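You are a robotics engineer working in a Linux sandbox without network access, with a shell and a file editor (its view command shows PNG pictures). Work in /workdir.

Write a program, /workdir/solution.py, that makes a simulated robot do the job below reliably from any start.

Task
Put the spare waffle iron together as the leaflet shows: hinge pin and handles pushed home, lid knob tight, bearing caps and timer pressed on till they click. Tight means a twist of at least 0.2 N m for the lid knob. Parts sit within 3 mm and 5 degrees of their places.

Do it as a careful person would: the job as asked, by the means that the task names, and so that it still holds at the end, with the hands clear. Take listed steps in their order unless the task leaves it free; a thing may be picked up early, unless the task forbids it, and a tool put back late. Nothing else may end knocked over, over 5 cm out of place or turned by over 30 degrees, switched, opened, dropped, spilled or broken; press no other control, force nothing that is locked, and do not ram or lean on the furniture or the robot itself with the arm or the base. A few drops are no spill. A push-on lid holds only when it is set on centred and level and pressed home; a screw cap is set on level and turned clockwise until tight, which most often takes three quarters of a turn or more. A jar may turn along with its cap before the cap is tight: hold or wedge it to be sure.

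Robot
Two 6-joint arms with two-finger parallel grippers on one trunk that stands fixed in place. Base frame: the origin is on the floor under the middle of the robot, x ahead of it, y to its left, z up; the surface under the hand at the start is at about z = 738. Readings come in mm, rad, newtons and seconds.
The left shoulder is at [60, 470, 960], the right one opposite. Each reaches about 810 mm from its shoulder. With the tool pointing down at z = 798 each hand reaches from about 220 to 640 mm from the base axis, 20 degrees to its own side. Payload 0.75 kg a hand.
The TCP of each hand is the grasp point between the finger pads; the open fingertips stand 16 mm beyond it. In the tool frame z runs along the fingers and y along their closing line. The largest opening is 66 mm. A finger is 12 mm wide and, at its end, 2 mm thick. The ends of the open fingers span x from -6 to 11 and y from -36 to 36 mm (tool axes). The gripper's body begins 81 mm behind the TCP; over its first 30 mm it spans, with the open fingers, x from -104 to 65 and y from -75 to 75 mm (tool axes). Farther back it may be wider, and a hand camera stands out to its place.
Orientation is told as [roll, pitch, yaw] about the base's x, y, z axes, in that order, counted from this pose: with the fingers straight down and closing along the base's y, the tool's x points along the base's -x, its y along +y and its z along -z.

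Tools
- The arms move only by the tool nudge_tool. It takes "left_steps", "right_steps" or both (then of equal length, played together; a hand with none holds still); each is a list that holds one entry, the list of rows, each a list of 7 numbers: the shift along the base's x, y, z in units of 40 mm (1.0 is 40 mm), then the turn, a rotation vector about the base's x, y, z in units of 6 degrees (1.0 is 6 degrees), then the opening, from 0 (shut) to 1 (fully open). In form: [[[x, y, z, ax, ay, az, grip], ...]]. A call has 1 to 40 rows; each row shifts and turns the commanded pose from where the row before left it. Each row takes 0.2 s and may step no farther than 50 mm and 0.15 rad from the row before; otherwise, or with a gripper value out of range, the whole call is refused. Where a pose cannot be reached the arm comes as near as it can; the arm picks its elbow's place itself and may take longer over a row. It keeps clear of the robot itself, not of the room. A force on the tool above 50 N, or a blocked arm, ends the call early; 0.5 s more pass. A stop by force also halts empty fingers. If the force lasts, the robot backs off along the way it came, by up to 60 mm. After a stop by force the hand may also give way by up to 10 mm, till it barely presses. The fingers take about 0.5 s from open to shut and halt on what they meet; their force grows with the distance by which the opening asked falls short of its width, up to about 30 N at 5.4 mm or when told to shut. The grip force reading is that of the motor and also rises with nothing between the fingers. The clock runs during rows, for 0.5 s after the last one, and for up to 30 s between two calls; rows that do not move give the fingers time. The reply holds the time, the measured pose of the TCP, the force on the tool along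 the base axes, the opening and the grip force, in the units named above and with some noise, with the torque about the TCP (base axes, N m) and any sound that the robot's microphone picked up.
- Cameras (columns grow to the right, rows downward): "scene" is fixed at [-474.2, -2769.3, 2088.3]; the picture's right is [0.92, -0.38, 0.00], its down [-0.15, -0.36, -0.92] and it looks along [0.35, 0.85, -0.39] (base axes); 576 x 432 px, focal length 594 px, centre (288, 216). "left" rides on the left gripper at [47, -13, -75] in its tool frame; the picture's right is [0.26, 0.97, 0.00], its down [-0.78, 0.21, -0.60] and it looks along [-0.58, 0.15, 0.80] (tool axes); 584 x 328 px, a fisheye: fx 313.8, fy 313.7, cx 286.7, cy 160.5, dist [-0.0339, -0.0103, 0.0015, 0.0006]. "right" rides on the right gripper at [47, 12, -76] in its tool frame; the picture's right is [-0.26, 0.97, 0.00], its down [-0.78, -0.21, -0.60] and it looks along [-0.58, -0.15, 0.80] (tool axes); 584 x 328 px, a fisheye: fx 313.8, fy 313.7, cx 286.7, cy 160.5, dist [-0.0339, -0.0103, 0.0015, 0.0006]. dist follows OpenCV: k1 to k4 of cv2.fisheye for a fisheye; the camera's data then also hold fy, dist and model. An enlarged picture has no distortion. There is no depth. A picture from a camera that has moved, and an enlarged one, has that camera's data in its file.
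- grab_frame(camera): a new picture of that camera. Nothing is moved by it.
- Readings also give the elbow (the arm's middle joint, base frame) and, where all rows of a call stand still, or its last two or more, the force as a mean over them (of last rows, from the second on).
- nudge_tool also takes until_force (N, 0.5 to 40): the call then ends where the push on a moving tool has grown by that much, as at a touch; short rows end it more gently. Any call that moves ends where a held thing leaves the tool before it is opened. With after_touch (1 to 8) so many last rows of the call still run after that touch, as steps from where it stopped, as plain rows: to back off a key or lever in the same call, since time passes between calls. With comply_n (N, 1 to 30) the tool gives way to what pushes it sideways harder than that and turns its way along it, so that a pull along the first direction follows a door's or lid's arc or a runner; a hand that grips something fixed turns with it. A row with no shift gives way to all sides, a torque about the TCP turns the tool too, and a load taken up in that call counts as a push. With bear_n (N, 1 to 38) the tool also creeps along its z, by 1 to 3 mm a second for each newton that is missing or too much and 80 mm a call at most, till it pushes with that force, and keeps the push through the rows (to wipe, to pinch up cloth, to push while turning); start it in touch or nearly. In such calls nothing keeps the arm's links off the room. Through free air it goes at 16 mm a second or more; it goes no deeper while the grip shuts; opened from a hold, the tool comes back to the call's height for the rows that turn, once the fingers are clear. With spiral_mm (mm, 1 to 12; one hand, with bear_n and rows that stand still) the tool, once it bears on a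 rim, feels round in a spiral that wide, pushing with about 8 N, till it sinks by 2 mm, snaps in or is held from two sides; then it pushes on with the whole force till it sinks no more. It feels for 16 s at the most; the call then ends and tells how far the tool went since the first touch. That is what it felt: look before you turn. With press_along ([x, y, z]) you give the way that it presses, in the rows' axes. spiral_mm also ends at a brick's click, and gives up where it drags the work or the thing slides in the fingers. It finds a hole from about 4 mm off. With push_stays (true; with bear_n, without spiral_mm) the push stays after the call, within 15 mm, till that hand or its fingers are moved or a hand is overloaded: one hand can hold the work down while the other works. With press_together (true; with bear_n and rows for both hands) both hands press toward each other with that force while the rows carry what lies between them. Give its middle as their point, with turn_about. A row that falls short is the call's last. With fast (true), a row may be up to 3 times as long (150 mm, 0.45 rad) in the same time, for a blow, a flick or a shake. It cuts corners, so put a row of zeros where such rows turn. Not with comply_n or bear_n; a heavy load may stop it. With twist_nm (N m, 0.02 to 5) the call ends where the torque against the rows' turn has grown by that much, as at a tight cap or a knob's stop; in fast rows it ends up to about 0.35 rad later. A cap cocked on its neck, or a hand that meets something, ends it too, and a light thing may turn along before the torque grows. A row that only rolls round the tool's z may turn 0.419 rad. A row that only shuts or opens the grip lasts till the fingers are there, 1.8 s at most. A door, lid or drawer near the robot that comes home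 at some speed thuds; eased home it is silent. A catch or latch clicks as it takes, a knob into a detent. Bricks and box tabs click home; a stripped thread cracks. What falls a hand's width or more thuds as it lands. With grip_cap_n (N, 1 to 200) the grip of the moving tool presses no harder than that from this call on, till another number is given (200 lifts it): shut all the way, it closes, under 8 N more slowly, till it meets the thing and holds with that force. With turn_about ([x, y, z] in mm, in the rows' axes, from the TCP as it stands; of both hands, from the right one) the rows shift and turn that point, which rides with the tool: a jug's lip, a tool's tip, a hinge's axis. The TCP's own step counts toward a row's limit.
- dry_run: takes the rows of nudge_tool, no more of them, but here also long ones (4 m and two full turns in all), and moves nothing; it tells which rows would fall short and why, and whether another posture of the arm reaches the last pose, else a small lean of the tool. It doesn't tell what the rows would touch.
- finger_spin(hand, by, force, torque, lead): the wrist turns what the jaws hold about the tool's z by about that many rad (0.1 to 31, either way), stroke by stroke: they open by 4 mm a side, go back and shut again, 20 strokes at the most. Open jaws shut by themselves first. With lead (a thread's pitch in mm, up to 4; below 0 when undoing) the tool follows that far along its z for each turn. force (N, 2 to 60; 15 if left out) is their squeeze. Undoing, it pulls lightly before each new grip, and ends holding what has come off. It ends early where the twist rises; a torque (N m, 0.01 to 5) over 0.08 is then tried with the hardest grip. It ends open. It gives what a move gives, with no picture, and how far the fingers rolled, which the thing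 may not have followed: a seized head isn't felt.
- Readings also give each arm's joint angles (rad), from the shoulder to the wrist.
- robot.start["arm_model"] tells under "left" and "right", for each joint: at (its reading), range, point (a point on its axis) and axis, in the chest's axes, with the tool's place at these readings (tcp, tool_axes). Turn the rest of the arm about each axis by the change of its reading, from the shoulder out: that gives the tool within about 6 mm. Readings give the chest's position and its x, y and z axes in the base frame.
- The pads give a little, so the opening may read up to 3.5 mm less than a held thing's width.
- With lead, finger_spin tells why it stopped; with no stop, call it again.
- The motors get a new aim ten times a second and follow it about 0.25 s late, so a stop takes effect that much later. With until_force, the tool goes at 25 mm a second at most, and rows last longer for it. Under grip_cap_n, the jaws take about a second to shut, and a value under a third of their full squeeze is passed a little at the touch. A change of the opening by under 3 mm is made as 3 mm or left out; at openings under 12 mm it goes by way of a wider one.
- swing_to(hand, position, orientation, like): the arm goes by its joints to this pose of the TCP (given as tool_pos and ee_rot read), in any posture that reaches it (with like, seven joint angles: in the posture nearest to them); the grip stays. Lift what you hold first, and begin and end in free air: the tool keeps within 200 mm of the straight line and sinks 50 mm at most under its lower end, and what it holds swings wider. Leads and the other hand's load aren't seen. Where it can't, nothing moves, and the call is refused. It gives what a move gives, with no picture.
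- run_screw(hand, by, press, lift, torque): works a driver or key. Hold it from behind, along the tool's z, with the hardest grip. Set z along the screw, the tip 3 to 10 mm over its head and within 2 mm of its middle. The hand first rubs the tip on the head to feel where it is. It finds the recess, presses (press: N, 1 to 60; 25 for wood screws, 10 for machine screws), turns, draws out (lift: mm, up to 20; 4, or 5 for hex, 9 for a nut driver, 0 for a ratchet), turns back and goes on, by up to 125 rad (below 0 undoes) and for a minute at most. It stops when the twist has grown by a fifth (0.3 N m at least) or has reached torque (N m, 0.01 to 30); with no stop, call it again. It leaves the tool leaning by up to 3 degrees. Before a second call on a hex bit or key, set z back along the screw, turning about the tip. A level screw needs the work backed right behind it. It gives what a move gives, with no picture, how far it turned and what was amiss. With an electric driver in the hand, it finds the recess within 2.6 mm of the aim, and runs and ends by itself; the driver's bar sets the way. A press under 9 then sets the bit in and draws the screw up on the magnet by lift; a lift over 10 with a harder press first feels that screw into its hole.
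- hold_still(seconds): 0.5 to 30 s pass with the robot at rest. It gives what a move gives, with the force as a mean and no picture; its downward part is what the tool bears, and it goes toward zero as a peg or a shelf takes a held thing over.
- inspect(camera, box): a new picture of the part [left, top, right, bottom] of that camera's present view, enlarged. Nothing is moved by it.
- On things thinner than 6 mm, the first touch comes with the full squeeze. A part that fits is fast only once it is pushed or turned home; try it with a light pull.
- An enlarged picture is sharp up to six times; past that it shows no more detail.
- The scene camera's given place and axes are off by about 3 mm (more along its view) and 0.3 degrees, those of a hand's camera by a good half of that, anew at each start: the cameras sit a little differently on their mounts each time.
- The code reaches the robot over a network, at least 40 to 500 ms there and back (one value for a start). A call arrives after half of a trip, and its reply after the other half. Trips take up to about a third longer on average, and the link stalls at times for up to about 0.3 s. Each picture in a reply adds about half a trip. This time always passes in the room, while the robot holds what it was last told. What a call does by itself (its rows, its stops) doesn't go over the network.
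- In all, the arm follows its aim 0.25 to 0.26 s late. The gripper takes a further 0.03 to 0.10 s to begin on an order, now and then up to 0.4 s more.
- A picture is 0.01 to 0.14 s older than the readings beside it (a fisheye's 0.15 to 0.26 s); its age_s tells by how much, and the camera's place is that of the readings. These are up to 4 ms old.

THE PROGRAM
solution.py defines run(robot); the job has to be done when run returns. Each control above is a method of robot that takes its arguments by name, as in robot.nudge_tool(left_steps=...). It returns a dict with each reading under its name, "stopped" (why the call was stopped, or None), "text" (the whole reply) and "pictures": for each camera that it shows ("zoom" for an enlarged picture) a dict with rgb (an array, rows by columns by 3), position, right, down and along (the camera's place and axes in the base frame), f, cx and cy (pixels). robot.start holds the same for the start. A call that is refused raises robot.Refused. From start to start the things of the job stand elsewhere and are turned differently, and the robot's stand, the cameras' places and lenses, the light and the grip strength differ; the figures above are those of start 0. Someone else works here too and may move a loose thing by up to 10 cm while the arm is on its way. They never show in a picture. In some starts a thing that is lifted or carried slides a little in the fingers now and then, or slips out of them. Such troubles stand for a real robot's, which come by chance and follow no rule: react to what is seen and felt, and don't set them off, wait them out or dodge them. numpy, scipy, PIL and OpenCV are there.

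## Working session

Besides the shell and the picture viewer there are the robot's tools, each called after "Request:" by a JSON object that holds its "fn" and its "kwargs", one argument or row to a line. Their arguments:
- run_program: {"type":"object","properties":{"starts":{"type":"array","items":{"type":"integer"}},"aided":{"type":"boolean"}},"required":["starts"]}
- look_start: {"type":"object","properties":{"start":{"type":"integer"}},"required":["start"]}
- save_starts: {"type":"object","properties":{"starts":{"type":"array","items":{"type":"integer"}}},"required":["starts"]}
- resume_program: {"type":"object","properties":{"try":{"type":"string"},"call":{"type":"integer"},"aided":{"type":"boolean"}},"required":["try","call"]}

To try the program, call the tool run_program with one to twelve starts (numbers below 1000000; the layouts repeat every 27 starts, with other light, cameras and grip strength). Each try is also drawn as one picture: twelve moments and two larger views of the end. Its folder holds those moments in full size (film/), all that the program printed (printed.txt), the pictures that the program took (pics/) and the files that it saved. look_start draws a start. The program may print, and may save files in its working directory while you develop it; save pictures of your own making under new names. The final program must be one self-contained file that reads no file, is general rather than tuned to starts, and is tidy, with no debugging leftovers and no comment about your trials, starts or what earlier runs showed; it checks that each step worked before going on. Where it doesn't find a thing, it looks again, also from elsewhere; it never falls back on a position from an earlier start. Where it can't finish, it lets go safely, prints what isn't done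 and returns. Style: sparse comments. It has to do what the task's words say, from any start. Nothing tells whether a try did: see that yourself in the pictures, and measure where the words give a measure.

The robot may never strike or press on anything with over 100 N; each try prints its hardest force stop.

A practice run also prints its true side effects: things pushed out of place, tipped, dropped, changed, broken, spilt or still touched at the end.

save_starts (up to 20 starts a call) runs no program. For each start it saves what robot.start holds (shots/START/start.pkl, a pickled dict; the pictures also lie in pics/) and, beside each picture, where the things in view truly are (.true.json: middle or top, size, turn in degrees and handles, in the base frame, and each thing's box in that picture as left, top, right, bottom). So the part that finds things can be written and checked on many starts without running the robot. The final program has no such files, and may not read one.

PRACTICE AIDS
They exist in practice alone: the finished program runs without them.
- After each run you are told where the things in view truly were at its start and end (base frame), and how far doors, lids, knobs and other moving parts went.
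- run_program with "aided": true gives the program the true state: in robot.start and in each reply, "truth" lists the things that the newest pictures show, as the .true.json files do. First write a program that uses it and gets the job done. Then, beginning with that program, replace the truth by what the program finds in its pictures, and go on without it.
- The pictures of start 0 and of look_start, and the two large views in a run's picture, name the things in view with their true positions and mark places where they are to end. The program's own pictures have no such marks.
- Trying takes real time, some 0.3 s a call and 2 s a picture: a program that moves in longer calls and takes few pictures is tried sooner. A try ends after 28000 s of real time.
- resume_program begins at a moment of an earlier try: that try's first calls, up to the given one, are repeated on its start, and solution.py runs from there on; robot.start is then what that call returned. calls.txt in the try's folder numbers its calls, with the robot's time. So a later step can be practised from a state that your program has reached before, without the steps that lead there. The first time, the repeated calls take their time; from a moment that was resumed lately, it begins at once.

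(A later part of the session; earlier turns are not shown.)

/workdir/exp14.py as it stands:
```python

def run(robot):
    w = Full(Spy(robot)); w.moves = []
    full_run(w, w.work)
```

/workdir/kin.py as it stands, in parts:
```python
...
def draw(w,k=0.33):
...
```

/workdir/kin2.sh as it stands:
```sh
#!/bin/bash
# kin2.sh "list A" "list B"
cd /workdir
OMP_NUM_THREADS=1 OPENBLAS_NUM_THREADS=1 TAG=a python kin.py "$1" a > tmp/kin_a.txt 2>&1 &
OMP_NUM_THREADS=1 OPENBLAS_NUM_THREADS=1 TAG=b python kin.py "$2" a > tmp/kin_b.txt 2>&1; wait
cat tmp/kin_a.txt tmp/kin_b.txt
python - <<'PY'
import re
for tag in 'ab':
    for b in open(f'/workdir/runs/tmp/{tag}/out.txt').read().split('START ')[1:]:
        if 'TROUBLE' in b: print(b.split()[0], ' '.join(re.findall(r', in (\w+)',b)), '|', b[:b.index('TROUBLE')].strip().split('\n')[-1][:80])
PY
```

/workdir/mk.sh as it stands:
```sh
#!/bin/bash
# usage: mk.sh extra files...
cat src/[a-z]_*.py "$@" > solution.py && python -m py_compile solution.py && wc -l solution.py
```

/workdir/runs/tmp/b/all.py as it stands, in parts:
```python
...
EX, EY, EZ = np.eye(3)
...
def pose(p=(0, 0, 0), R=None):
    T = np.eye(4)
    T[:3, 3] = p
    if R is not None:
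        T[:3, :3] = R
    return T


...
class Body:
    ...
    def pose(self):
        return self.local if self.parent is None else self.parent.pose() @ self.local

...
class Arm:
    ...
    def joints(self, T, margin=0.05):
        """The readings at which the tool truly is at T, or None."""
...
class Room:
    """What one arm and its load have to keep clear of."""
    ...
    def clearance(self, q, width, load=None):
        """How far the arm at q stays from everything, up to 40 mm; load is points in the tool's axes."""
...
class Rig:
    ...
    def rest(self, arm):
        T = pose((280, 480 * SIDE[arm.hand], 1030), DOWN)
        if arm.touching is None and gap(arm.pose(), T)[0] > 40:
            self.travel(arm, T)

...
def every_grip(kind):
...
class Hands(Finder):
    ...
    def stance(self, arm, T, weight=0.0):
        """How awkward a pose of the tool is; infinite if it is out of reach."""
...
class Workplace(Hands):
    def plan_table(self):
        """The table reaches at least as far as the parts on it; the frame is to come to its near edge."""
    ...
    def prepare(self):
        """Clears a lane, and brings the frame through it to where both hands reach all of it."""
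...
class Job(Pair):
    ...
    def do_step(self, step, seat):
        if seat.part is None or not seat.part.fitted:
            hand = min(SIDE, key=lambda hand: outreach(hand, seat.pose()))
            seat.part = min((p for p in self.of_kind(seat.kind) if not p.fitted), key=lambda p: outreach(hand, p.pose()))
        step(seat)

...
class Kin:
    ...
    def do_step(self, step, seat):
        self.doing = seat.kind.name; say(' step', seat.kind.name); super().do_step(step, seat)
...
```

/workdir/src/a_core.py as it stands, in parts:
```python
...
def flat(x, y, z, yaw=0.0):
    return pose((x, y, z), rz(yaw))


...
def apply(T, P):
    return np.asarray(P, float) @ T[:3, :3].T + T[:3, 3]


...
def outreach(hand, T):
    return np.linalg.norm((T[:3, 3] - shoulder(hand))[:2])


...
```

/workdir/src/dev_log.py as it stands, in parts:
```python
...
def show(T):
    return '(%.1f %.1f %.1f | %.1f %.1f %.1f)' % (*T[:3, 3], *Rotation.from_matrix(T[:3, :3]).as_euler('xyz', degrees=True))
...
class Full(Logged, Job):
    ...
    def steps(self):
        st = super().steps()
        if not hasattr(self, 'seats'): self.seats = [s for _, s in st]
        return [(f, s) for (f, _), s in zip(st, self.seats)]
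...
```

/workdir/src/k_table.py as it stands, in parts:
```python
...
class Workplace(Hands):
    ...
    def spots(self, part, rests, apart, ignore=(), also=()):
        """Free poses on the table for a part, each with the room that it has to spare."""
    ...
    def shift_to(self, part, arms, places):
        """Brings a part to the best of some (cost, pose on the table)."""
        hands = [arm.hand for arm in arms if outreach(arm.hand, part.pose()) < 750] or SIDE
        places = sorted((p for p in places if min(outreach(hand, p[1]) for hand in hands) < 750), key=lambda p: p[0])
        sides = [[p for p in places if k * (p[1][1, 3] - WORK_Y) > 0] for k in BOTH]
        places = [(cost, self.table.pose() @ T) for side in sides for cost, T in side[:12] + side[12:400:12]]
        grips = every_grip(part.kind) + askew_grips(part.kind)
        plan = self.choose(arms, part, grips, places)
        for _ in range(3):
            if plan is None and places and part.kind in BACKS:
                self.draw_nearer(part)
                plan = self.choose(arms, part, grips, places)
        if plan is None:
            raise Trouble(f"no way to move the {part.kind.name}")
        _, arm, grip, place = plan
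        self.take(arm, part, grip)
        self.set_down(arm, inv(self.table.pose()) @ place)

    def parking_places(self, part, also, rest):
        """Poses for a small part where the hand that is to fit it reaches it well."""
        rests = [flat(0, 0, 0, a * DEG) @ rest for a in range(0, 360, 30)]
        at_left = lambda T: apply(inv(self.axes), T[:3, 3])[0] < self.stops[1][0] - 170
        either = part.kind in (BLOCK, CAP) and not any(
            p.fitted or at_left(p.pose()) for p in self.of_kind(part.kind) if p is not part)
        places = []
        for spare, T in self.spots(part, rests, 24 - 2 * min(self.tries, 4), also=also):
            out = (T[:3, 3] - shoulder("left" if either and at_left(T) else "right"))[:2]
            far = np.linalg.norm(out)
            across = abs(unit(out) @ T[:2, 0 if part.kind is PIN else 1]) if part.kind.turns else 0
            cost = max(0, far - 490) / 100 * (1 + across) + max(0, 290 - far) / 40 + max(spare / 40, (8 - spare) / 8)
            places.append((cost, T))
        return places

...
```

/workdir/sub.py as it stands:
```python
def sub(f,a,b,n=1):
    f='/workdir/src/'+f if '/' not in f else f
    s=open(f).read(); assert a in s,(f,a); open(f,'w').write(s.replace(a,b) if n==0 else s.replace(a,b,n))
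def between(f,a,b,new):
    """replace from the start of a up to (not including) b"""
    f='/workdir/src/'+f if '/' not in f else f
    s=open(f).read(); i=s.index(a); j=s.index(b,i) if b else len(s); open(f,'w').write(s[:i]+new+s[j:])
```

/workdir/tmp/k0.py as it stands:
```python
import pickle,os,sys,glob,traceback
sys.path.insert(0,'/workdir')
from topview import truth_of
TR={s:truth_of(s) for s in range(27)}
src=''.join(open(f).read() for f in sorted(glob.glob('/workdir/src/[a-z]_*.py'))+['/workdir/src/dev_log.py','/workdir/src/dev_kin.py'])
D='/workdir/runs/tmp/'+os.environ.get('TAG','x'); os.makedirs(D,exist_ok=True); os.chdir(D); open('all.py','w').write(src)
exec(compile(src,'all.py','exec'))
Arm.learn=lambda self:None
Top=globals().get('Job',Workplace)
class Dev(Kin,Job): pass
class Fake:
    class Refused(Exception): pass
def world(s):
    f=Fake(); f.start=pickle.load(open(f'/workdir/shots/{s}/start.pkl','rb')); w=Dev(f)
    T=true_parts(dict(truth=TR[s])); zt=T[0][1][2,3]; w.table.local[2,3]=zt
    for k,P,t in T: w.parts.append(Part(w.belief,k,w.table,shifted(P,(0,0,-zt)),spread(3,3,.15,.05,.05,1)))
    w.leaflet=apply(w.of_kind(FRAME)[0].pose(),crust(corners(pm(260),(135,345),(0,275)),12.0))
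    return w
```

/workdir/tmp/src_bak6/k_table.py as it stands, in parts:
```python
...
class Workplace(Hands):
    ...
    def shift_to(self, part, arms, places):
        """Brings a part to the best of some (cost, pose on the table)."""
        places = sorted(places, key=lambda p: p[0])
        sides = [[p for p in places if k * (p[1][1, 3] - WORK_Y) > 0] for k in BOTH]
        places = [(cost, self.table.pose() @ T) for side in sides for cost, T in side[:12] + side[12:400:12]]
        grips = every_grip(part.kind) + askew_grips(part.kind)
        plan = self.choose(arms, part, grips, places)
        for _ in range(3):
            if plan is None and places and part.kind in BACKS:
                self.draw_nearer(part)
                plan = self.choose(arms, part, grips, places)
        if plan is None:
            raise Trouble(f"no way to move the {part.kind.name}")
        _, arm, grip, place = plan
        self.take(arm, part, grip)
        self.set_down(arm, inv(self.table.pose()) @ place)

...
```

```bash
cd /workdir && cat src/l_pair.py
```

```text
# ---------------------------------------------------------------- parts that take both hands

OVER = 56
BOTH_GRIPS = {HOUSING: (grips_at((-116, 0, 40), EY, 55, play=5.5), grips_at((232, 0, 22), EY, 14.6, play=10)),
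              EARED: ([g for g in every_grip(EARED) if apply(g.T, PAD)[1] > 35],
                      [g for g in every_grip(EARED) if apply(g.T, PAD)[1] < -100])}


def passing(poses, step):
    """The poses on a way through the given ones."""
    found = []
    for A, B in zip(poses, poses[1:]):
        far, turned = gap(A, B)
        n = int(max(far, 300 * turned) / step) + 1
        found += [blend(A, B, (k + 1) / n) for k in range(n)]
    return found


def level_with(T, B):
    return shifted(T, (B - T)[2, 3] * EZ)


class Pair(Fitter):
    def plan_both(self, seat, start, rooms=None):
        """The handiest (cost, left grip, right grip) to bring a part from start to its seat, or None."""
        rooms = rooms or [Room(self, arm, False, [seat.part]) for arm in self.arms]
        way = [start, level_with(start, seat.pose(OVER))]
        way += passing([way[1], seat.pose(OVER)], 110) + [seat.pose(seat.short)]
        options = []
        for arm, room, grips in list(zip(self.arms, rooms, BOTH_GRIPS[seat.kind]))[::-1]:
            options.insert(0, [])
            rated = [(g.cost + self.worst_stance(arm, [T @ g.T for T in way], seat.kind.weight / 2), g) for g in grips]
            for cost, g in sorted(rated, key=lambda r: r[0]):
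                if cost < np.inf and len(options[0]) < 5 and arm.joints(start @ g.T @ pose(-55 * EZ)) is not None:
                    spare = [room.clearance(arm.joints(T @ g.T), g.opening) for T in (start, seat.pose(seat.short + 3))]
                    if min(spare) > 0.5:
                        options[0].append((cost + max(0, 9 - spare[0]) / 12, g, apply(g.T, hand_points(g.opening))))
            if not options[0]:
                return None
        pairs = [(a + b, left, right) for a, left, P in options[0] for b, right, Q in options[1]
                 if nearest(cKDTree(P), Q, 50).min() > 48]
        return min(pairs, key=lambda p: p[0], default=None)

    def better_places(self, seat, places):
        """Those poses on the table from which both hands take a part clearly more easily than from where it lies."""
        if seat.part.parent is not self.table:
            return []
        now = self.plan_both(seat, seat.part.pose())
        rooms = [Room(self, arm, False, [seat.part] + self.loose_small()) for arm in self.arms]
        plans = [(self.plan_both(seat, self.table.pose() @ T, rooms), T) for T in places]
        return sorted(((plan[0], T) for plan, T in plans if plan and (not now or plan[0] < now[0] - 0.6)), key=lambda p: p[0])

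    def stage_housing(self, seat):
        places = self.better_places(seat, [T for _, T in sorted(self.housing_places(), key=lambda p: p[0])[:72:3]])
        if places:
            self.move_large(self.housing, self.left, places)

    def plan_slide(self, part, goal, room):
        """A grip and the stops by which the left hand draws a part over the table to goal, or None."""
        arm, start = self.left, part.pose()
        goal = min(alike(part.kind, goal), key=lambda T: gap(T, start)[1])
        rated = [(g.cost + self.worst_stance(arm, [start @ g.T @ pose(-55 * EZ), start @ g.T, goal @ g.T]), g)
                 for g in every_grip(part.kind)]
        apart = min(10, nearest(room.things, apply(start, part.kind.coarse), 20).min() - 1)
        for cost, grip in sorted(rated, key=lambda r: r[0])[:40]:
            for aside in ((x, y, 0) for y in (0, 25, 50) for x in (80, 160, 240) if cost < np.inf):
                stops = [pose(goal[:3, 3] + aside, start[:3, :3]), goal]
                poses = passing([start] + stops, 25)
                path = [arm.joints(T @ grip.T) for T in poses]
                if all(q is not None and room.clearance(q, grip.opening) > 3
                       and nearest(room.things, apply(T, part.kind.coarse), 20).min() > apart for q, T in zip(path, poses)):
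                    return grip, stops
        return None

    def slide(self, arm, part, grip, stops):
        self.reach_for(arm, part, grip)
        self.grasp(arm, part, grip)
        arm.borne, arm.borne_at, arm.touching = part.kind.weight / 2, PAD, None
        try:
            for T in passing([part.pose()] + stops, 90):
                self.glide(arm, shifted(T, 5 * EZ) @ inv(part.local), 8)
            arm.touching = self.table
            self.advance(arm, lambda: stops[-1] @ inv(part.local), -EZ, 4.0, 2.0)
        finally:
            local = self.laid_like(part, UPRIGHT)
            self.let_go(arm, self.table, local, lying(local, 2.0, 2.0))
        self.sight(arm, part)

    def stage_eared(self, seat):
        """Draws the grid to the frame's front left corner, where the right hand gets at one of its ears."""
        part, corner = seat.part, apply(self.frame.local, (-270, -20, 0))
        places = [T for turn in (25, 40, 55) for _, T in sorted(
            self.spots(part, [flat(0, 0, 0, turn * DEG)], 14, self.loose_small()),
            key=lambda spot: np.linalg.norm(spot[1][:3, 3] - corner))[:40:4]]
        self.face_right(part)
        room = Room(self, self.left, False, [part] + self.loose_small())
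        for _, T in self.better_places(seat, places):
            if plan := self.plan_slide(part, self.table.pose() @ T, room):
                swept = [apply(B, EARED.coarse) for B in passing([part.pose()] + plan[1], 25)]
                self.clear_spot(np.vstack(swept + [apply(T, 1.25 * EARED.coarse)]))
                self.slide(self.left, part, *plan)
                return self.face_right(part)

    def face_right(self, part):
        """Both ears are alike; the one that the right hand takes counts as the front one."""
        if part.pose()[:2, 1] @ (1, 0.5) < 0:
            part.put(part.parent, part.local @ flat(0, 0, 0, np.pi), spread(1.5, 1.5, 0.5, 0.3, 0.3, 1.5))

    def holders(self, part):
        return [arm for arm in self.arms if arm.held is part and arm.has_hold()]

    def carry(self, part, goals, step):
        """Moves a part through some poses with the hands that hold it."""
        arms, now, helper = self.holders(part), part.pose(), self.other(part.parent)
        poses = passing([now] + goals, step)
        paths = {arm: [arm.joints(T @ inv(now) @ arm.pose(), 0.0) for T in poses] for arm in arms}
        if any(q is None for path in paths.values() for q in path):
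            raise Trouble(f"the hands do not reach with the {part.kind.name}")
        pad = lambda arm: apply(inv(part.pose()) @ arm.pose(), PAD)
        pivot, was = pad(part.parent), pad(helper)
        for arm in arms:
            self.get_in_step(arm)
        if not self.send({arm: arm.rows(path) + arm.still(2) for arm, path in paths.items()}):
            raise Trouble(f"the hands were stopped with the {part.kind.name}")
        for arm in arms:
            if arm.touching is None:
                arm.learn()
        if helper in arms:
            turn = np.cross(unit(was - pivot), unit(pad(helper) - pivot))
            part.local = part.local @ pose(pivot, rot(turn)) @ pose(-pivot)

    def study_by_both(self, part, much=1.0):
        if len(self.holders(part)) < 2:
            raise Trouble(f"the {part.kind.name} slipped out")
        pivot = pose(apply(inv(part.local), PAD))
        doubt = lambda k: part.loosen(seen_from(pivot, spread(0.8, 0.6, 0.8, 1.0, 0.5, 0.3) * k * k))
        doubt(much)
        for arm in self.arms:
            view = self.picture(arm)
            self.search(view, [part], doubt)
            self.measure_work(view)

    def lower_by_both(self, seat):
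        part = seat.part
        for k in range(4):
            for out in (12, 5, 3):
                self.study_by_both(part)
                self.carry(part, [seat.pose(seat.depth + out)], 4)
            for arm in self.arms:
                arm.touching = seat.base
            for out in [*range(seat.depth, int(seat.short) - 1, -3)] + [-2] * (not seat.short):
                sway = [shifted(seat.pose(out + 2), 0.8 * k * seat.across(a)) for a in range(7) if k and out > 3]
                self.carry(part, sway + [seat.pose(out)], 2)
            self.unsettle()
            self.study_by_both(part)
            self.report(seat)
            if seat.out() < 1.5 * seat.short + 2.5 and seat.turned() < 4:
                return
            self.carry(part, [seat.pose(seat.depth + 12)], 4)
            for arm in self.arms:
                arm.touching = None
        raise Trouble(f"the {part.kind.name} does not go in")

    def share_load(self, part):
        levers = [np.linalg.norm(apply(part.pose(), part.kind.centre) - arm.pose()[:3, 3]) for arm in self.arms]
        for arm, lever in zip(self.arms, levers[::-1]):
            arm.held, arm.slipped, arm.touching = part, False, None
            arm.borne, arm.borne_at = part.kind.weight * lever / sum(levers), PAD

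    def bring_by_both(self, seat, lead):
        """Lifts a part over the posts and lowers it into its seat; lead is the hand with the firmer grip."""
        part, start = seat.part, (seat.part.parent, seat.part.local)
        plan = self.plan_both(seat, part.pose())
        if plan is None:
            raise Trouble(f"the hands do not both get at the {part.kind.name}")
        for arm, arm.hold in zip(self.arms, plan[1:]):
            self.reach_for(arm, part, arm.hold)
        for arm in self.arms:
            arm.grip = 0.0
        self.send({arm: arm.still(5) for arm in self.arms})
        part.put(lead, inv(lead.pose()) @ part.pose(), spread(1, 1, 0.5, 1, 0.5, 0.5))
        self.share_load(part)
        try:
            if len(self.holders(part)) < 2:
                raise Trouble(f"the fingers missed the {part.kind.name}")
            self.carry(part, [shifted(part.pose(), 25 * EZ)], 5)
            self.study_by_both(part, 2)
            self.carry(part, [level_with(start[0].pose() @ start[1], seat.pose(OVER)), seat.pose(OVER)], 11)
            self.lower_by_both(seat)
        except Trouble:
            self.bring_down(seat, start)
            raise

    def bring_down(self, seat, start):
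        """Ends a carry that has gone wrong: back at its start if that can be, else where the part is."""
        part, ends = seat.part, [start, (seat.base, seat.local)]
        holders, over_start = self.holders(part), level_with(start[0].pose() @ start[1], seat.pose(OVER))
        below = [end for end in ends if np.linalg.norm((end[0].pose() @ end[1] - part.pose())[:2, 3]) < 20]
        end = None
        try:
            if len(holders) == 1:
                part.put(holders[0], inv(holders[0].pose()) @ part.pose(), spread(1, 1, 1, 1, 1, 1))
                self.leave(self.other(holders[0]))
                if not below:
                    self.catch_again(part, holders[0])
            if len(self.holders(part)) == 2 and not (below and below[0] is start):
                self.carry(part, [level_with(part.pose(), over_start), over_start], 8)
                below = [start]
            if holders:
                self.carry(part, [below[0][0].pose() @ below[0][1]], 5)
                end = below[0]
        finally:
            if end is None:
                for arm in self.holders(part):
                    self.advance(arm, lambda: level_with(arm.pose(), shifted(self.table.pose(), 30 * EZ)), -EZ, 3.0, step=8.0)
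            self.release_by_both(part, *(end or (self.table, self.laid_like(part, UPRIGHT))))
            if end is None:
                self.lose(part)

    def catch_again(self, part, holder):
        """Takes hold again of the end that has slipped from one hand, and lifts it as it was."""
        arm, level, held, fits = self.other(holder), part.pose(), part.local, []
        holder.touching = part
        views = [self.picture(eye) for eye in self.arms]
        for angle in np.arange(-48, 49, 4) * DEG:
            local = pose(PAD, ry(angle)) @ pose(-PAD) @ held
            cov = seen_from(inv(local) @ pose(PAD), spread(2, 1, 2, 2, 2.5, 2))
            part.put(holder, local, cov)
            if part.centre()[2] < apply(level, part.shape.middle)[2] + 1:
                found = [self.expect(view, part).best(self.belief.dice) for view in views]
                fits.append((sum(max(0, f.worth() - 0.35) * min(f.shown, 120) for f in found), local, cov))
        part.put(holder, *max(fits, key=lambda f: f[0])[1:])
        if not any([self.measure(view, part) for view in views]):
            raise Trouble(f"the {part.kind.name} hangs out of sight")
        _, arm.hold = self.handiest([arm], part, BOTH_GRIPS[part.kind][self.arms.index(arm)], [level])
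        self.reach_for(arm, part, arm.hold)
        self.set_grip(arm, 0)
        self.share_load(part)
        if not arm.has_hold():
            raise Trouble(f"the fingers missed the {part.kind.name}")
        self.carry(part, [level], 5)

    def leave(self, arm):
        arm.held, arm.borne = None, 0.0
        self.get_in_step(arm)
        self.relax(arm)
        self.draw_back(arm, arm.hold.opening)

    def release_by_both(self, part, base, local):
        arms = [arm for arm in self.arms if arm.held is part]
        part.put(base, local, spread(2, 2, 2, 2, 1, 1))
        part.fitted = base is not self.table
        for arm in arms:
            arm.borne, arm.held, arm.touching = 0.0, None, part
            self.get_in_step(arm)
        self.relax(*arms)
        for arm in arms:
            arm.grip = arm.hold.opening / 66
        self.send({arm: arm.still(4) for arm in arms})
        for arm in arms:
            self.draw_back(arm, arm.hold.opening)
```

```bash
cd /workdir && cat src/l_fit.py
```

```text
# ---------------------------------------------------------------- bringing a part to its seat

class Seat:
    """Where a part belongs on its base; it goes in along way for depth mm, of which the hand leaves short."""

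    def __init__(self, kind, base, local, depth, way=-EZ, mouth=(0, 0, 0), short=0.0):
        self.kind, self.base, self.local, self.depth, self.short = kind, base, local, depth, short
        self.local_way, self.mouth, self.part = way, vec(*mouth), None

    def way(self):
        return self.base.pose()[:3, :3] @ self.local_way

    def across(self, angle):
        return rot(angle * self.way()) @ self.base.pose()[:3, :3] @ np.roll(self.local_way, 1)

    def pose(self, out=0.0):
        return shifted(self.base.pose() @ self.local, -out * self.way())

    def spot(self):
        return apply(self.pose(self.depth), self.mouth)

    def tool(self, out=0.0):
        """The pose of the tool that holds the part so far out."""
        return self.pose(out) @ inv(self.part.local)

    def out(self):
        return (self.pose() - self.part.pose())[:3, 3] @ self.way()

    def aside(self, point=(0, 0, 0)):
        off = apply(self.part.pose(), point) - apply(self.pose(), point)
        return off - (off @ self.way()) * self.way()

    def turned(self):
        D = inv(self.pose()) @ self.part.pose()
        yaw = wrap(yaw_of(D), 2 * np.pi / self.kind.turns) if self.kind.turns else 0
        return np.hypot(np.arccos(min(1.0, D[2, 2])), yaw) / DEG

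    def holds(self, out, aside=4.0, turned=9.0):
        return self.out() < out and np.linalg.norm(self.aside()) < aside and self.turned() < turned


class Fitter(Workplace):
    def plan(self, seat, arms, grips):
        places = [(0, T) for T in alike(seat.kind, seat.pose(seat.short))]
        return self.choose(arms, seat.part, grips, places, -(seat.depth - seat.short + 30) * seat.way())

    def relay(self, seat, arms, grips):
        """Lays a part down where a hand can take it straight to its seat."""
        part = seat.part
        yaw, was = yaw_of(inv(self.axes) @ seat.pose()), (part.parent, part.local)
        rests = [flat(0, 0, 0, yaw + a * DEG) for a in ((0, -25, 25, -50, 50) if part.kind.turns else (0,))]
        giver = min(SIDE, key=lambda hand: outreach(hand, part.pose()))
        rate = lambda T: (abs(outreach(arms[0].hand, T) - 450) / 100 + max(0, outreach(giver, T) - 640) / 20
                          + np.linalg.norm((T - part.pose())[:2, 3]) / 400)
        places = sorted(((rate(T) - min(spare, 20) / 40, T) for spare, T in self.spots(part, rests, 25)),
                        key=lambda p: p[0])
        good = []
        for cost, T in places[:600:15]:
            part.parent, part.local = self.table, T
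            plan = self.plan(seat, arms, grips)
            part.parent, part.local = was
            if plan is not None:
                good += [(cost + plan[0], B) for B in alike(part.kind, T)[::1 if part.kind.turns else 4]]
        self.shift_to(part, self.arms, good)

    def fetch(self, seat, arms, grips=None):
        if seat.part.pose()[2, 2] < 0.7:
            self.park(seat.part)
        grips = grips or every_grip(seat.kind)
        plan = self.plan(seat, arms, grips)
        if plan is None or plan[0] > 2.5:
            self.relay(seat, arms, grips)
            plan = self.plan(seat, arms, grips)
        if plan is None:
            raise Trouble(f"no way to bring the {seat.kind.name} to its seat")
        _, arm, grip, place = plan
        seat.local = inv(seat.base.pose()) @ shifted(place, seat.short * seat.way())
        self.take(arm, seat.part, grip)
        return arm

    def watch(self, eye, spot):
        """Brings a free hand to where its camera shows a spot."""
        arm = self.other(eye)
        if eye.watched is not None and np.linalg.norm(eye.watched - spot) < 30:
            return True
        around_spot = spot + 14 * np.vstack([np.eye(3), -np.eye(3)])
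        screens = [(hand_shape(arm.width), inv(arm.pose()))] + [
            (p.shape, inv(p.pose())) for p in self.parts if p is not arm.held]
        for distances in ((230, 290), (360, 440), (540,)):
            rated = []
            for far in distances:
                for k, T in enumerate(self.viewpoints(eye, spot, far, (32, 22, 45))[:40:2]):
                    at = (T @ eye.eye.local)[:3, 3]
                    hidden = np.any([s.hides(apply(B, around_spot + 12 * unit(at - spot)), apply(B, at))
                                     for s, B in screens], axis=0)
                    rated.append((hidden.mean() + 0.02 * k + far / 600, T))
            if self.go_to_any(eye, [T for _, T in sorted(rated, key=lambda r: r[0])]):
                eye.watched = spot
                return True
        return False

    def study(self, arm, seat, sway=0.5):
        """Measures the held part against the work, with both cameras."""
        part = arm.held
        self.doubt_hold(arm, sway * arm.hold.sway)
        seen = work_seen = False
        for view in self.pictures((arm, self.other(arm)), (seat.spot() + part.centre()) / 2, part.kind.field):
            seen |= bool(self.measure(view, part) if seen else self.measure_held(view, arm))
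            work_seen |= self.measure_work(view)
        if not (seen and work_seen):
            raise Trouble(f"the {part.kind.name} is not seen against its seat")

    def look_over(self, arm, part):
        poses = self.viewpoints(arm, part.centre(), 190 + part.shape.size, (55, 40, 70))
        return self.go_to_any(arm, poses[self.belief.dice.randint(8):] + poses)

    def review(self, seat):
        """Measures a part that has been let go against the rest of the work, if need be from other places."""
        part, seen = seat.part, False
        arms = sorted(self.arms, key=lambda a: gap(a.pose(), part.pose())[0])
        self.unsettle()
        for eyes in (arms, arms[:1], arms[1:]):
            if eyes is arms or self.look_over(eyes[0], part):
                for view in self.pictures(eyes, part.centre(), part.kind.field):
                    self.measure_work(view, part)
                    seen |= bool(self.measure(view, part) if seen else self.search(
                        view, [part], lambda k: part.loosen(spread(1, 1, 1, 0.8, 0.8, 0.8) * k * k)))
            if seen:
                return self.report(seat)
        raise self.lose(part)

    def find_work(self):
        for arm in self.arms[::-1] * 2:
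            self.unsettle(2)
            if self.look_over(arm, self.frame) and self.measure_work(self.picture(arm), leeways=(3, 8, 20, 40)):
                return
            self.rest(arm)
        raise Trouble("the frame is not seen")

    def line_up(self, arm, seat):
        at = lambda out: seat.tool(seat.depth + out)
        self.make_way(arm, at(28))
        self.watch(self.other(arm), seat.spot())
        self.study(arm, seat, 1.0)
        if gap(arm.pose(), at(28))[0] > 18:
            self.make_way(arm, at(28))
        self.glide(arm, at(9), 5)
        self.settle(arm, lambda: at(7), 1.0, 3)
        self.study(arm, seat)
        self.glide(arm, at(4), 3)
        arm.touching = seat.base

    def enter(self, arm, seat):
        """Finds the mouth of the seat, if need be in hops around where it is seen."""
        for k in range(14):
            at = lambda out: shifted(seat.tool(seat.depth + out), 0.75 * np.sqrt(k) * seat.across(2.4 * k))
            if k:
                self.relax(arm)
                self.glide(arm, at(4), 2)
                if k % 4 == 1:
                    self.unsettle()
                    self.study(arm, seat, 1.5)
                self.settle(arm, lambda: at(3), 0.6, 2)
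            if self.advance(arm, lambda: at(-6), seat.way(), 2.0, near=1.5, step=3.0) < 2.5:
                return True
        return False

    def wiggle(self, arm, seat):
        """Frees a part that has jammed on its way in."""
        T, pivot = seat.tool(seat.out() - 2), seat.spot() + seat.way() * (seat.depth - seat.out()) / 2
        sides = [seat.across(a) * min(1, a / 2, 2 * np.pi - a / 2) for a in np.arange(1, 25) * np.pi / 6]
        self.play(arm, [pose(pivot, rot(2 * DEG * d)) @ shifted(T, 1.5 * d - pivot) for d in sides], 2 * seat.way())

    def slide_in(self, arm, seat, most_jams=3):
        """Pushes on gently, in stages, as the frame slides on the table under a few newtons."""
        jams, push = 0, 5.0 if seat.local_way[2] else 2.8
        while True:
            aim = seat.short if seat.out() < seat.short + 28 else seat.out() - 20
            self.advance(arm, lambda: seat.tool(aim), seat.way(), push, 0 if aim else 2.0, step=3.5)
            self.unsettle()
            self.study(arm, seat, 1.5)
            self.report(seat)
            if seat.out() < seat.short + (2.0 if seat.local_way[2] else 1.0):
                return True
            if seat.out() > aim + 3 * (aim > seat.short):
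                jams += 1
                if jams > most_jams:
                    return False
                self.wiggle(arm, seat)

    def true_up(self, arm, seat, within, point=(0, 0, 0)):
        """Shifts a part that rests loosely on its seat to the middle of it."""
        arm.borne /= 3
        for _ in range(3):
            self.relax(arm)
            self.study(arm, seat, 1.0)
            self.report(seat)
            off = seat.aside(point)
            if np.linalg.norm(off) < within:
                break
            goal = shifted(arm.pose(), -off)
            self.advance(arm, lambda: goal, -unit(off), 3.0, near=0.4, step=1.5)
            self.unsettle(0.5)

    def back_out(self, arm, seat):
        self.relax(arm)
        arm.borne = seat.kind.weight
        self.glide(arm, shifted(arm.pose(), (seat.out() - seat.depth - 15) * seat.way()), 3)
        arm.touching = None
        self.unsettle(3)

    def release(self, arm, seat):
        out = 0 if seat.local_way[2] else seat.out()
        local = shifted(seat.local, -out * seat.local_way)
        seat.part.fitted = True
        self.let_go(arm, seat.base, local, spread(*1.5 + 2 * np.abs(seat.local_way), 2, 2, 2))
        self.review(seat)

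    def install(self, seat, arms, go_in, grips=None):
        """Fetches the part, brings it in by go_in(arm) and lets go of it."""
        if seat.part.fitted:
            return self.review(seat)
        arm = self.fetch(seat, arms, grips)
        try:
            for _ in range(3):
                self.line_up(arm, seat)
                if go_in(arm):
                    return self.release(arm, seat)
                self.back_out(arm, seat)
            raise Trouble(f"the {seat.kind.name} does not go in")
        except Trouble:
            if arm.held and arm.touching:
                if not arm.has_hold():
                    return self.release(arm, seat)
                self.back_out(arm, seat)
            raise

    def report(self, seat):
        pass

    def press(self, seat, presses, force):
        """Presses a part down with the fingertips till it clicks."""
        arm, grip = self.handiest(self.arms, seat.part, presses)
        clicks = self.clicks
        self.reach_for(arm, seat.part, grip)
        if self.clicks == clicks:
            self.advance(arm, lambda: seat.pose() @ grip.T, -EZ, force, force)
        self.relax(arm)
        self.draw_back(arm, grip.opening)
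        seat.part.put(seat.base, seat.local, spread(0.6, 0.6, 1.0, 2, 2, 1))

    def poke(self, arm, seat, face):
        """Pushes a part to its stop with the tips of the shut fingers."""
        _, grip = self.handiest([arm], seat.part, pokes_at(face - 5 * seat.local_way, seat.local_way))
        self.reach_for(arm, seat.part, grip)
        self.advance(arm, lambda: seat.pose(-7) @ grip.T, seat.way(), 2.8, step=3.0)
        self.relax(arm)
        self.glide(arm, shifted(arm.pose(), -8 * seat.way()), 4)
        self.draw_back(arm, 0)
        seat.part.put(seat.base, seat.local, spread(*0.8 + 3 * np.abs(seat.local_way), 2, 2, 2))
        self.review(seat)
```

```bash
cd /workdir && cat > tmp/k19.py <<'E'
exec(open('/workdir/tmp/k0.py').read())
exec(open('/workdir/kin.py').read().split('def draw')[1].split('ims=[]')[0].join(['def draw','']))
w=world(19)
for arm in w.arms: w.rest(arm)
w.plan_table(); w.prepare(); w.frame.fitted=True
st=w.steps()
class Stop(Exception): pass
orig=w.draw_nearer
def dn(part): raise Stop()
w.draw_nearer=dn
try:
    for s in st: w.do_step(*s)
except Stop:
    tb=sys.exc_info()[2]
    while tb.tb_frame.f_code.co_name!='shift_to': tb=tb.tb_next
    L=tb.tb_frame.f_locals
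p=L['part']; pl=L['places']
print(show(p.pose()), L['hands'])
print(len(pl), [(round(float(c),2),*T[:2,3].round().tolist()) for c,T in pl])
for arm in w.arms:
    R=Room(w,arm,False)
    r=[(round(float(w.stance(arm,p.pose()@g.T)),2), g.width, round(float(R.clearance(arm.joints(p.pose()@g.T),g.opening)),1), arm.joints(p.pose()@g.T@pose(-55*EZ)) is not None) for g in L['grips'] if w.stance(arm,p.pose()@g.T)<np.inf]
    print(arm.hand, sorted(r)[:8])
cv2.imwrite('/workdir/tmp/a.png',draw(w,0.7))
E
rm -f tmp/a.png; python tmp/k19.py 2>&1 | tail -5
```

```text
 mv hou   both housi [421. 278.] -117 1.2 (-116, 30, 31, 10.7) (232, 20, 14, 10.9)(393.4 95.4 744.0 | 0.0 0.0 -116.0) ['left', 'right']
90 [(0.2, 537.0, -386.0), (0.25, 376.0, -377.0), (0.25, 377.0, -387.0), (0.25, 378.0, -397.0), (0.25, 378.0, -407.0), (0.25, 376.0, -377.0), (0.25, 377.0, -387.0), (0.25, 378.0, -397.0), (0.25, 378.0, -407.0), (0.26, 549.0, -405.0), (0.28, 536.0, -366.0), (0.28, 537.0, -376.0), (0.28, 536.0, -366.0), (0.37, 558.0, -394.0), (0.41, 557.0, -384.0), (0.46, 555.0, -354.0), (0.49, 555.0, -344.0), (0.52, 559.0, -404.0), (0.55, 558.0, -394.0), (0.61, 557.0, -384.0), (0.64, 589.0, -412.0), (0.69, 579.0, -413.0), (0.73, 565.0, -354.0), (0.75, 567.0, -384.0), (0.76, 567.0, -374.0), (0.79, 558.0, -394.0), (0.81, 568.0, -674.0), (0.83, 558.0, -685.0), (0.85, 568.0, -394.0), (0.86, 589.0, -402.0), (0.88, 411.0, -735.0), (0.88, 539.0, -406.0), (0.9, 548.0, -686.0), (0.92, 556.0, -655.0), (0.93, 583.0, -322.0), (0.95, 569.0, -414.0), (0.97, 558.0, -675.0), (0.99, 547.0, -375.0), (1.0, 579.0, -403.0), (1.02, 530.0, -717.0), (1.03, 588.0, -392.0), (1.04, 545.0, -355.0), (1.05, 589.0, -412.0), (1.06, 599.0, -401.0), (1.08, 575.0, -353.0), (1.93, 609.0, -120.0), (1.93, 609.0, -120.0), (1.95, 608.0, -110.0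), (1.95, 608.0, -110.0), (1.98, 608.0, -100.0), (1.98, 608.0, -100.0), (2.06, 607.0, -90.0), (2.06, 607.0, -90.0), (2.13, 606.0, -80.0), (2.13, 606.0, -80.0), (2.21, 606.0, -70.0), (2.21, 606.0, -70.0), (2.25, 620.0, -129.0), (2.38, 617.0, -89.0), (2.48, 604.0, -50.0), (2.58, 597.0, -91.0), (2.64, 598.0, -111.0), (2.7, 598.0, -101.0), (2.75, 636.0, -78.0), (2.81, 646.0, -77.0), (2.87, 645.0, -67.0), (2.94, 594.0, -51.0), (2.99, 594.0, -51.0), (3.03, 608.0, -110.0), (3.06, 646.0, -77.0), (3.11, 618.0, -109.0), (3.14, 675.0, -65.0), (3.2, 623.0, -39.0), (3.23, 605.0, -60.0), (3.28, 586.0, -82.0), (3.32, 620.0, -129.0), (3.34, 604.0, -50.0), (3.38, 609.0, -120.0), (3.4, 616.0, -79.0), (3.44, 615.0, -69.0), (3.48, 603.0, -30.0), (3.51, 625.0, -69.0), (3.54, 696.0, -74.0), (3.58, 583.0, -32.0), (3.6, 585.0, -62.0), (3.63, 626.0, -79.0), (3.67, 627.0, -89.0), (3.69, 584.0, -52.0), (3.72, 630.0, -129.0), (3.74, 709.0, -123.0)]
left [(0.05, 24, -8.1, True), (0.07, 24, -8.1, True), (0.09, 24, -7.0, True), (0.11, 24, -8.0, True), (0.12, 24, -8.1, True), (0.13, 24, -7.4, True), (0.14, 24, -7.8, True), (0.16, 24, -3.4, True)]
right [(0.4, 24, -8.5, True), (0.46, 24, -8.0, True), (0.48, 24, -8.8, True), (0.53, 24, -8.7, True), (0.63, 24, -10.3, True), (0.63, 24, -8.2, True), (0.63, 24, -7.9, True), (0.66, 24, -8.3, True)]
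```

View /workdir/tmp/a.png

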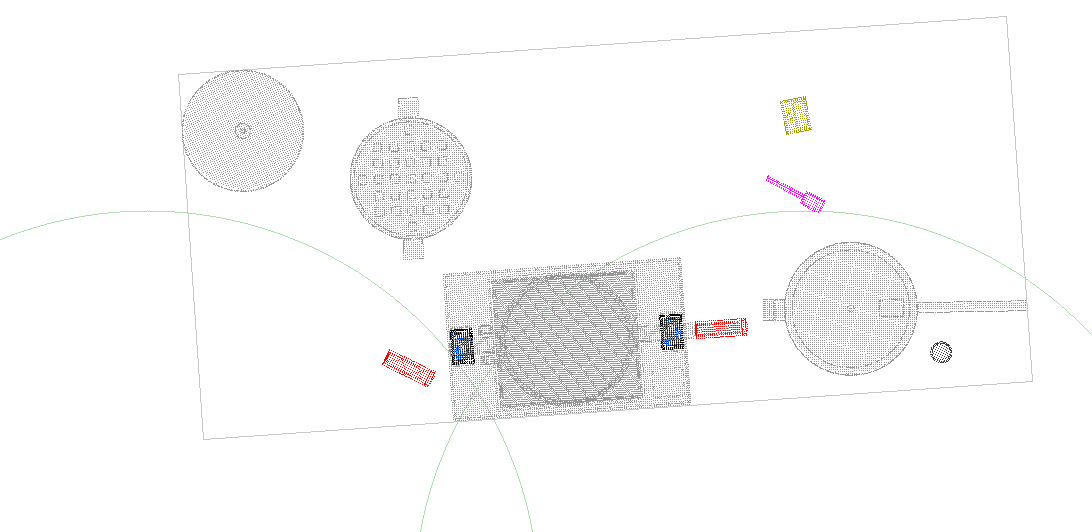

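```bash
cd /workdir && cat > tmp/p.py <<'E'
from sub import *
between('k_table.py','        hands = [arm.hand for arm in arms if outreach','        grips = every_grip(part.kind) + askew','''        places = sorted(places, key=lambda p: p[0])
        groups = [[k for k, (_, T) in enumerate(places) if outreach(arm.hand, T) < reach]
                  for arm in arms for reach in (630, 740)]
        places = [(places[k][0], self.table.pose() @ places[k][1])
                  for k in sorted({k for group in groups for k in group[:12] + group[12:400:12]})]
''')
sub('k_table.py','''        places = []
        for spare, T in self.spots(part, rests, 24 - 2''','''        places, posts = [], apply(self.axes @ flat(*self.stops[1], 0), [(-150, 0, 0), (150, 0, 0)])
        for spare, T in self.spots(part, rests, 24 - 2''')
sub('k_table.py','''            places.append((cost, T))
''','''            places.append((cost + max(0, 120 - np.linalg.norm(posts - T[:3, 3], axis=1).min()) / 40, T))
''')
E
PYTHONPATH=. python tmp/p.py; grep -n "def outreach" -A3 src/a_core.py;  ./kin2.sh "[19]" "[3]"
```

```text
118:def outreach(hand, T):
119-    return np.linalg.norm((T[:3, 3] - shoulder(hand))[:2])
120-
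121-
 mv hou   both housi [421. 278.] -117 1.2 (-116, 30, 31, 10.7) (232, 20, 14, 10.9)   both eared [420. 147.] -46 2.6 (-64, 40, 18, 10.8) (0, 20, 7, 10.5)19 15 ok calls 779 pics 236 cpu 76 [ 435.26 -130.  ]
 mv hou   both housi [404. 275.] -121 1.0 (-116, 20, 32, 10.7) (232, 20, 14, 10.8)   both eared [404. 145.] -50 2.6 (-64, 40, 18, 10.4) (0, 20, 7, 10.4)3 15 ok calls 712 pics 223 cpu 72 [ 399.87 -130.  ]
```

```bash
cd /workdir && ./mk.sh src/dev_log.py exp14.py && (nohup ./kin2.sh "range(0,27,2)" "range(1,27,2)" > tmp/kin_all.txt 2>&1 &) ; sleep 5
```

```text
3515 solution.py
```

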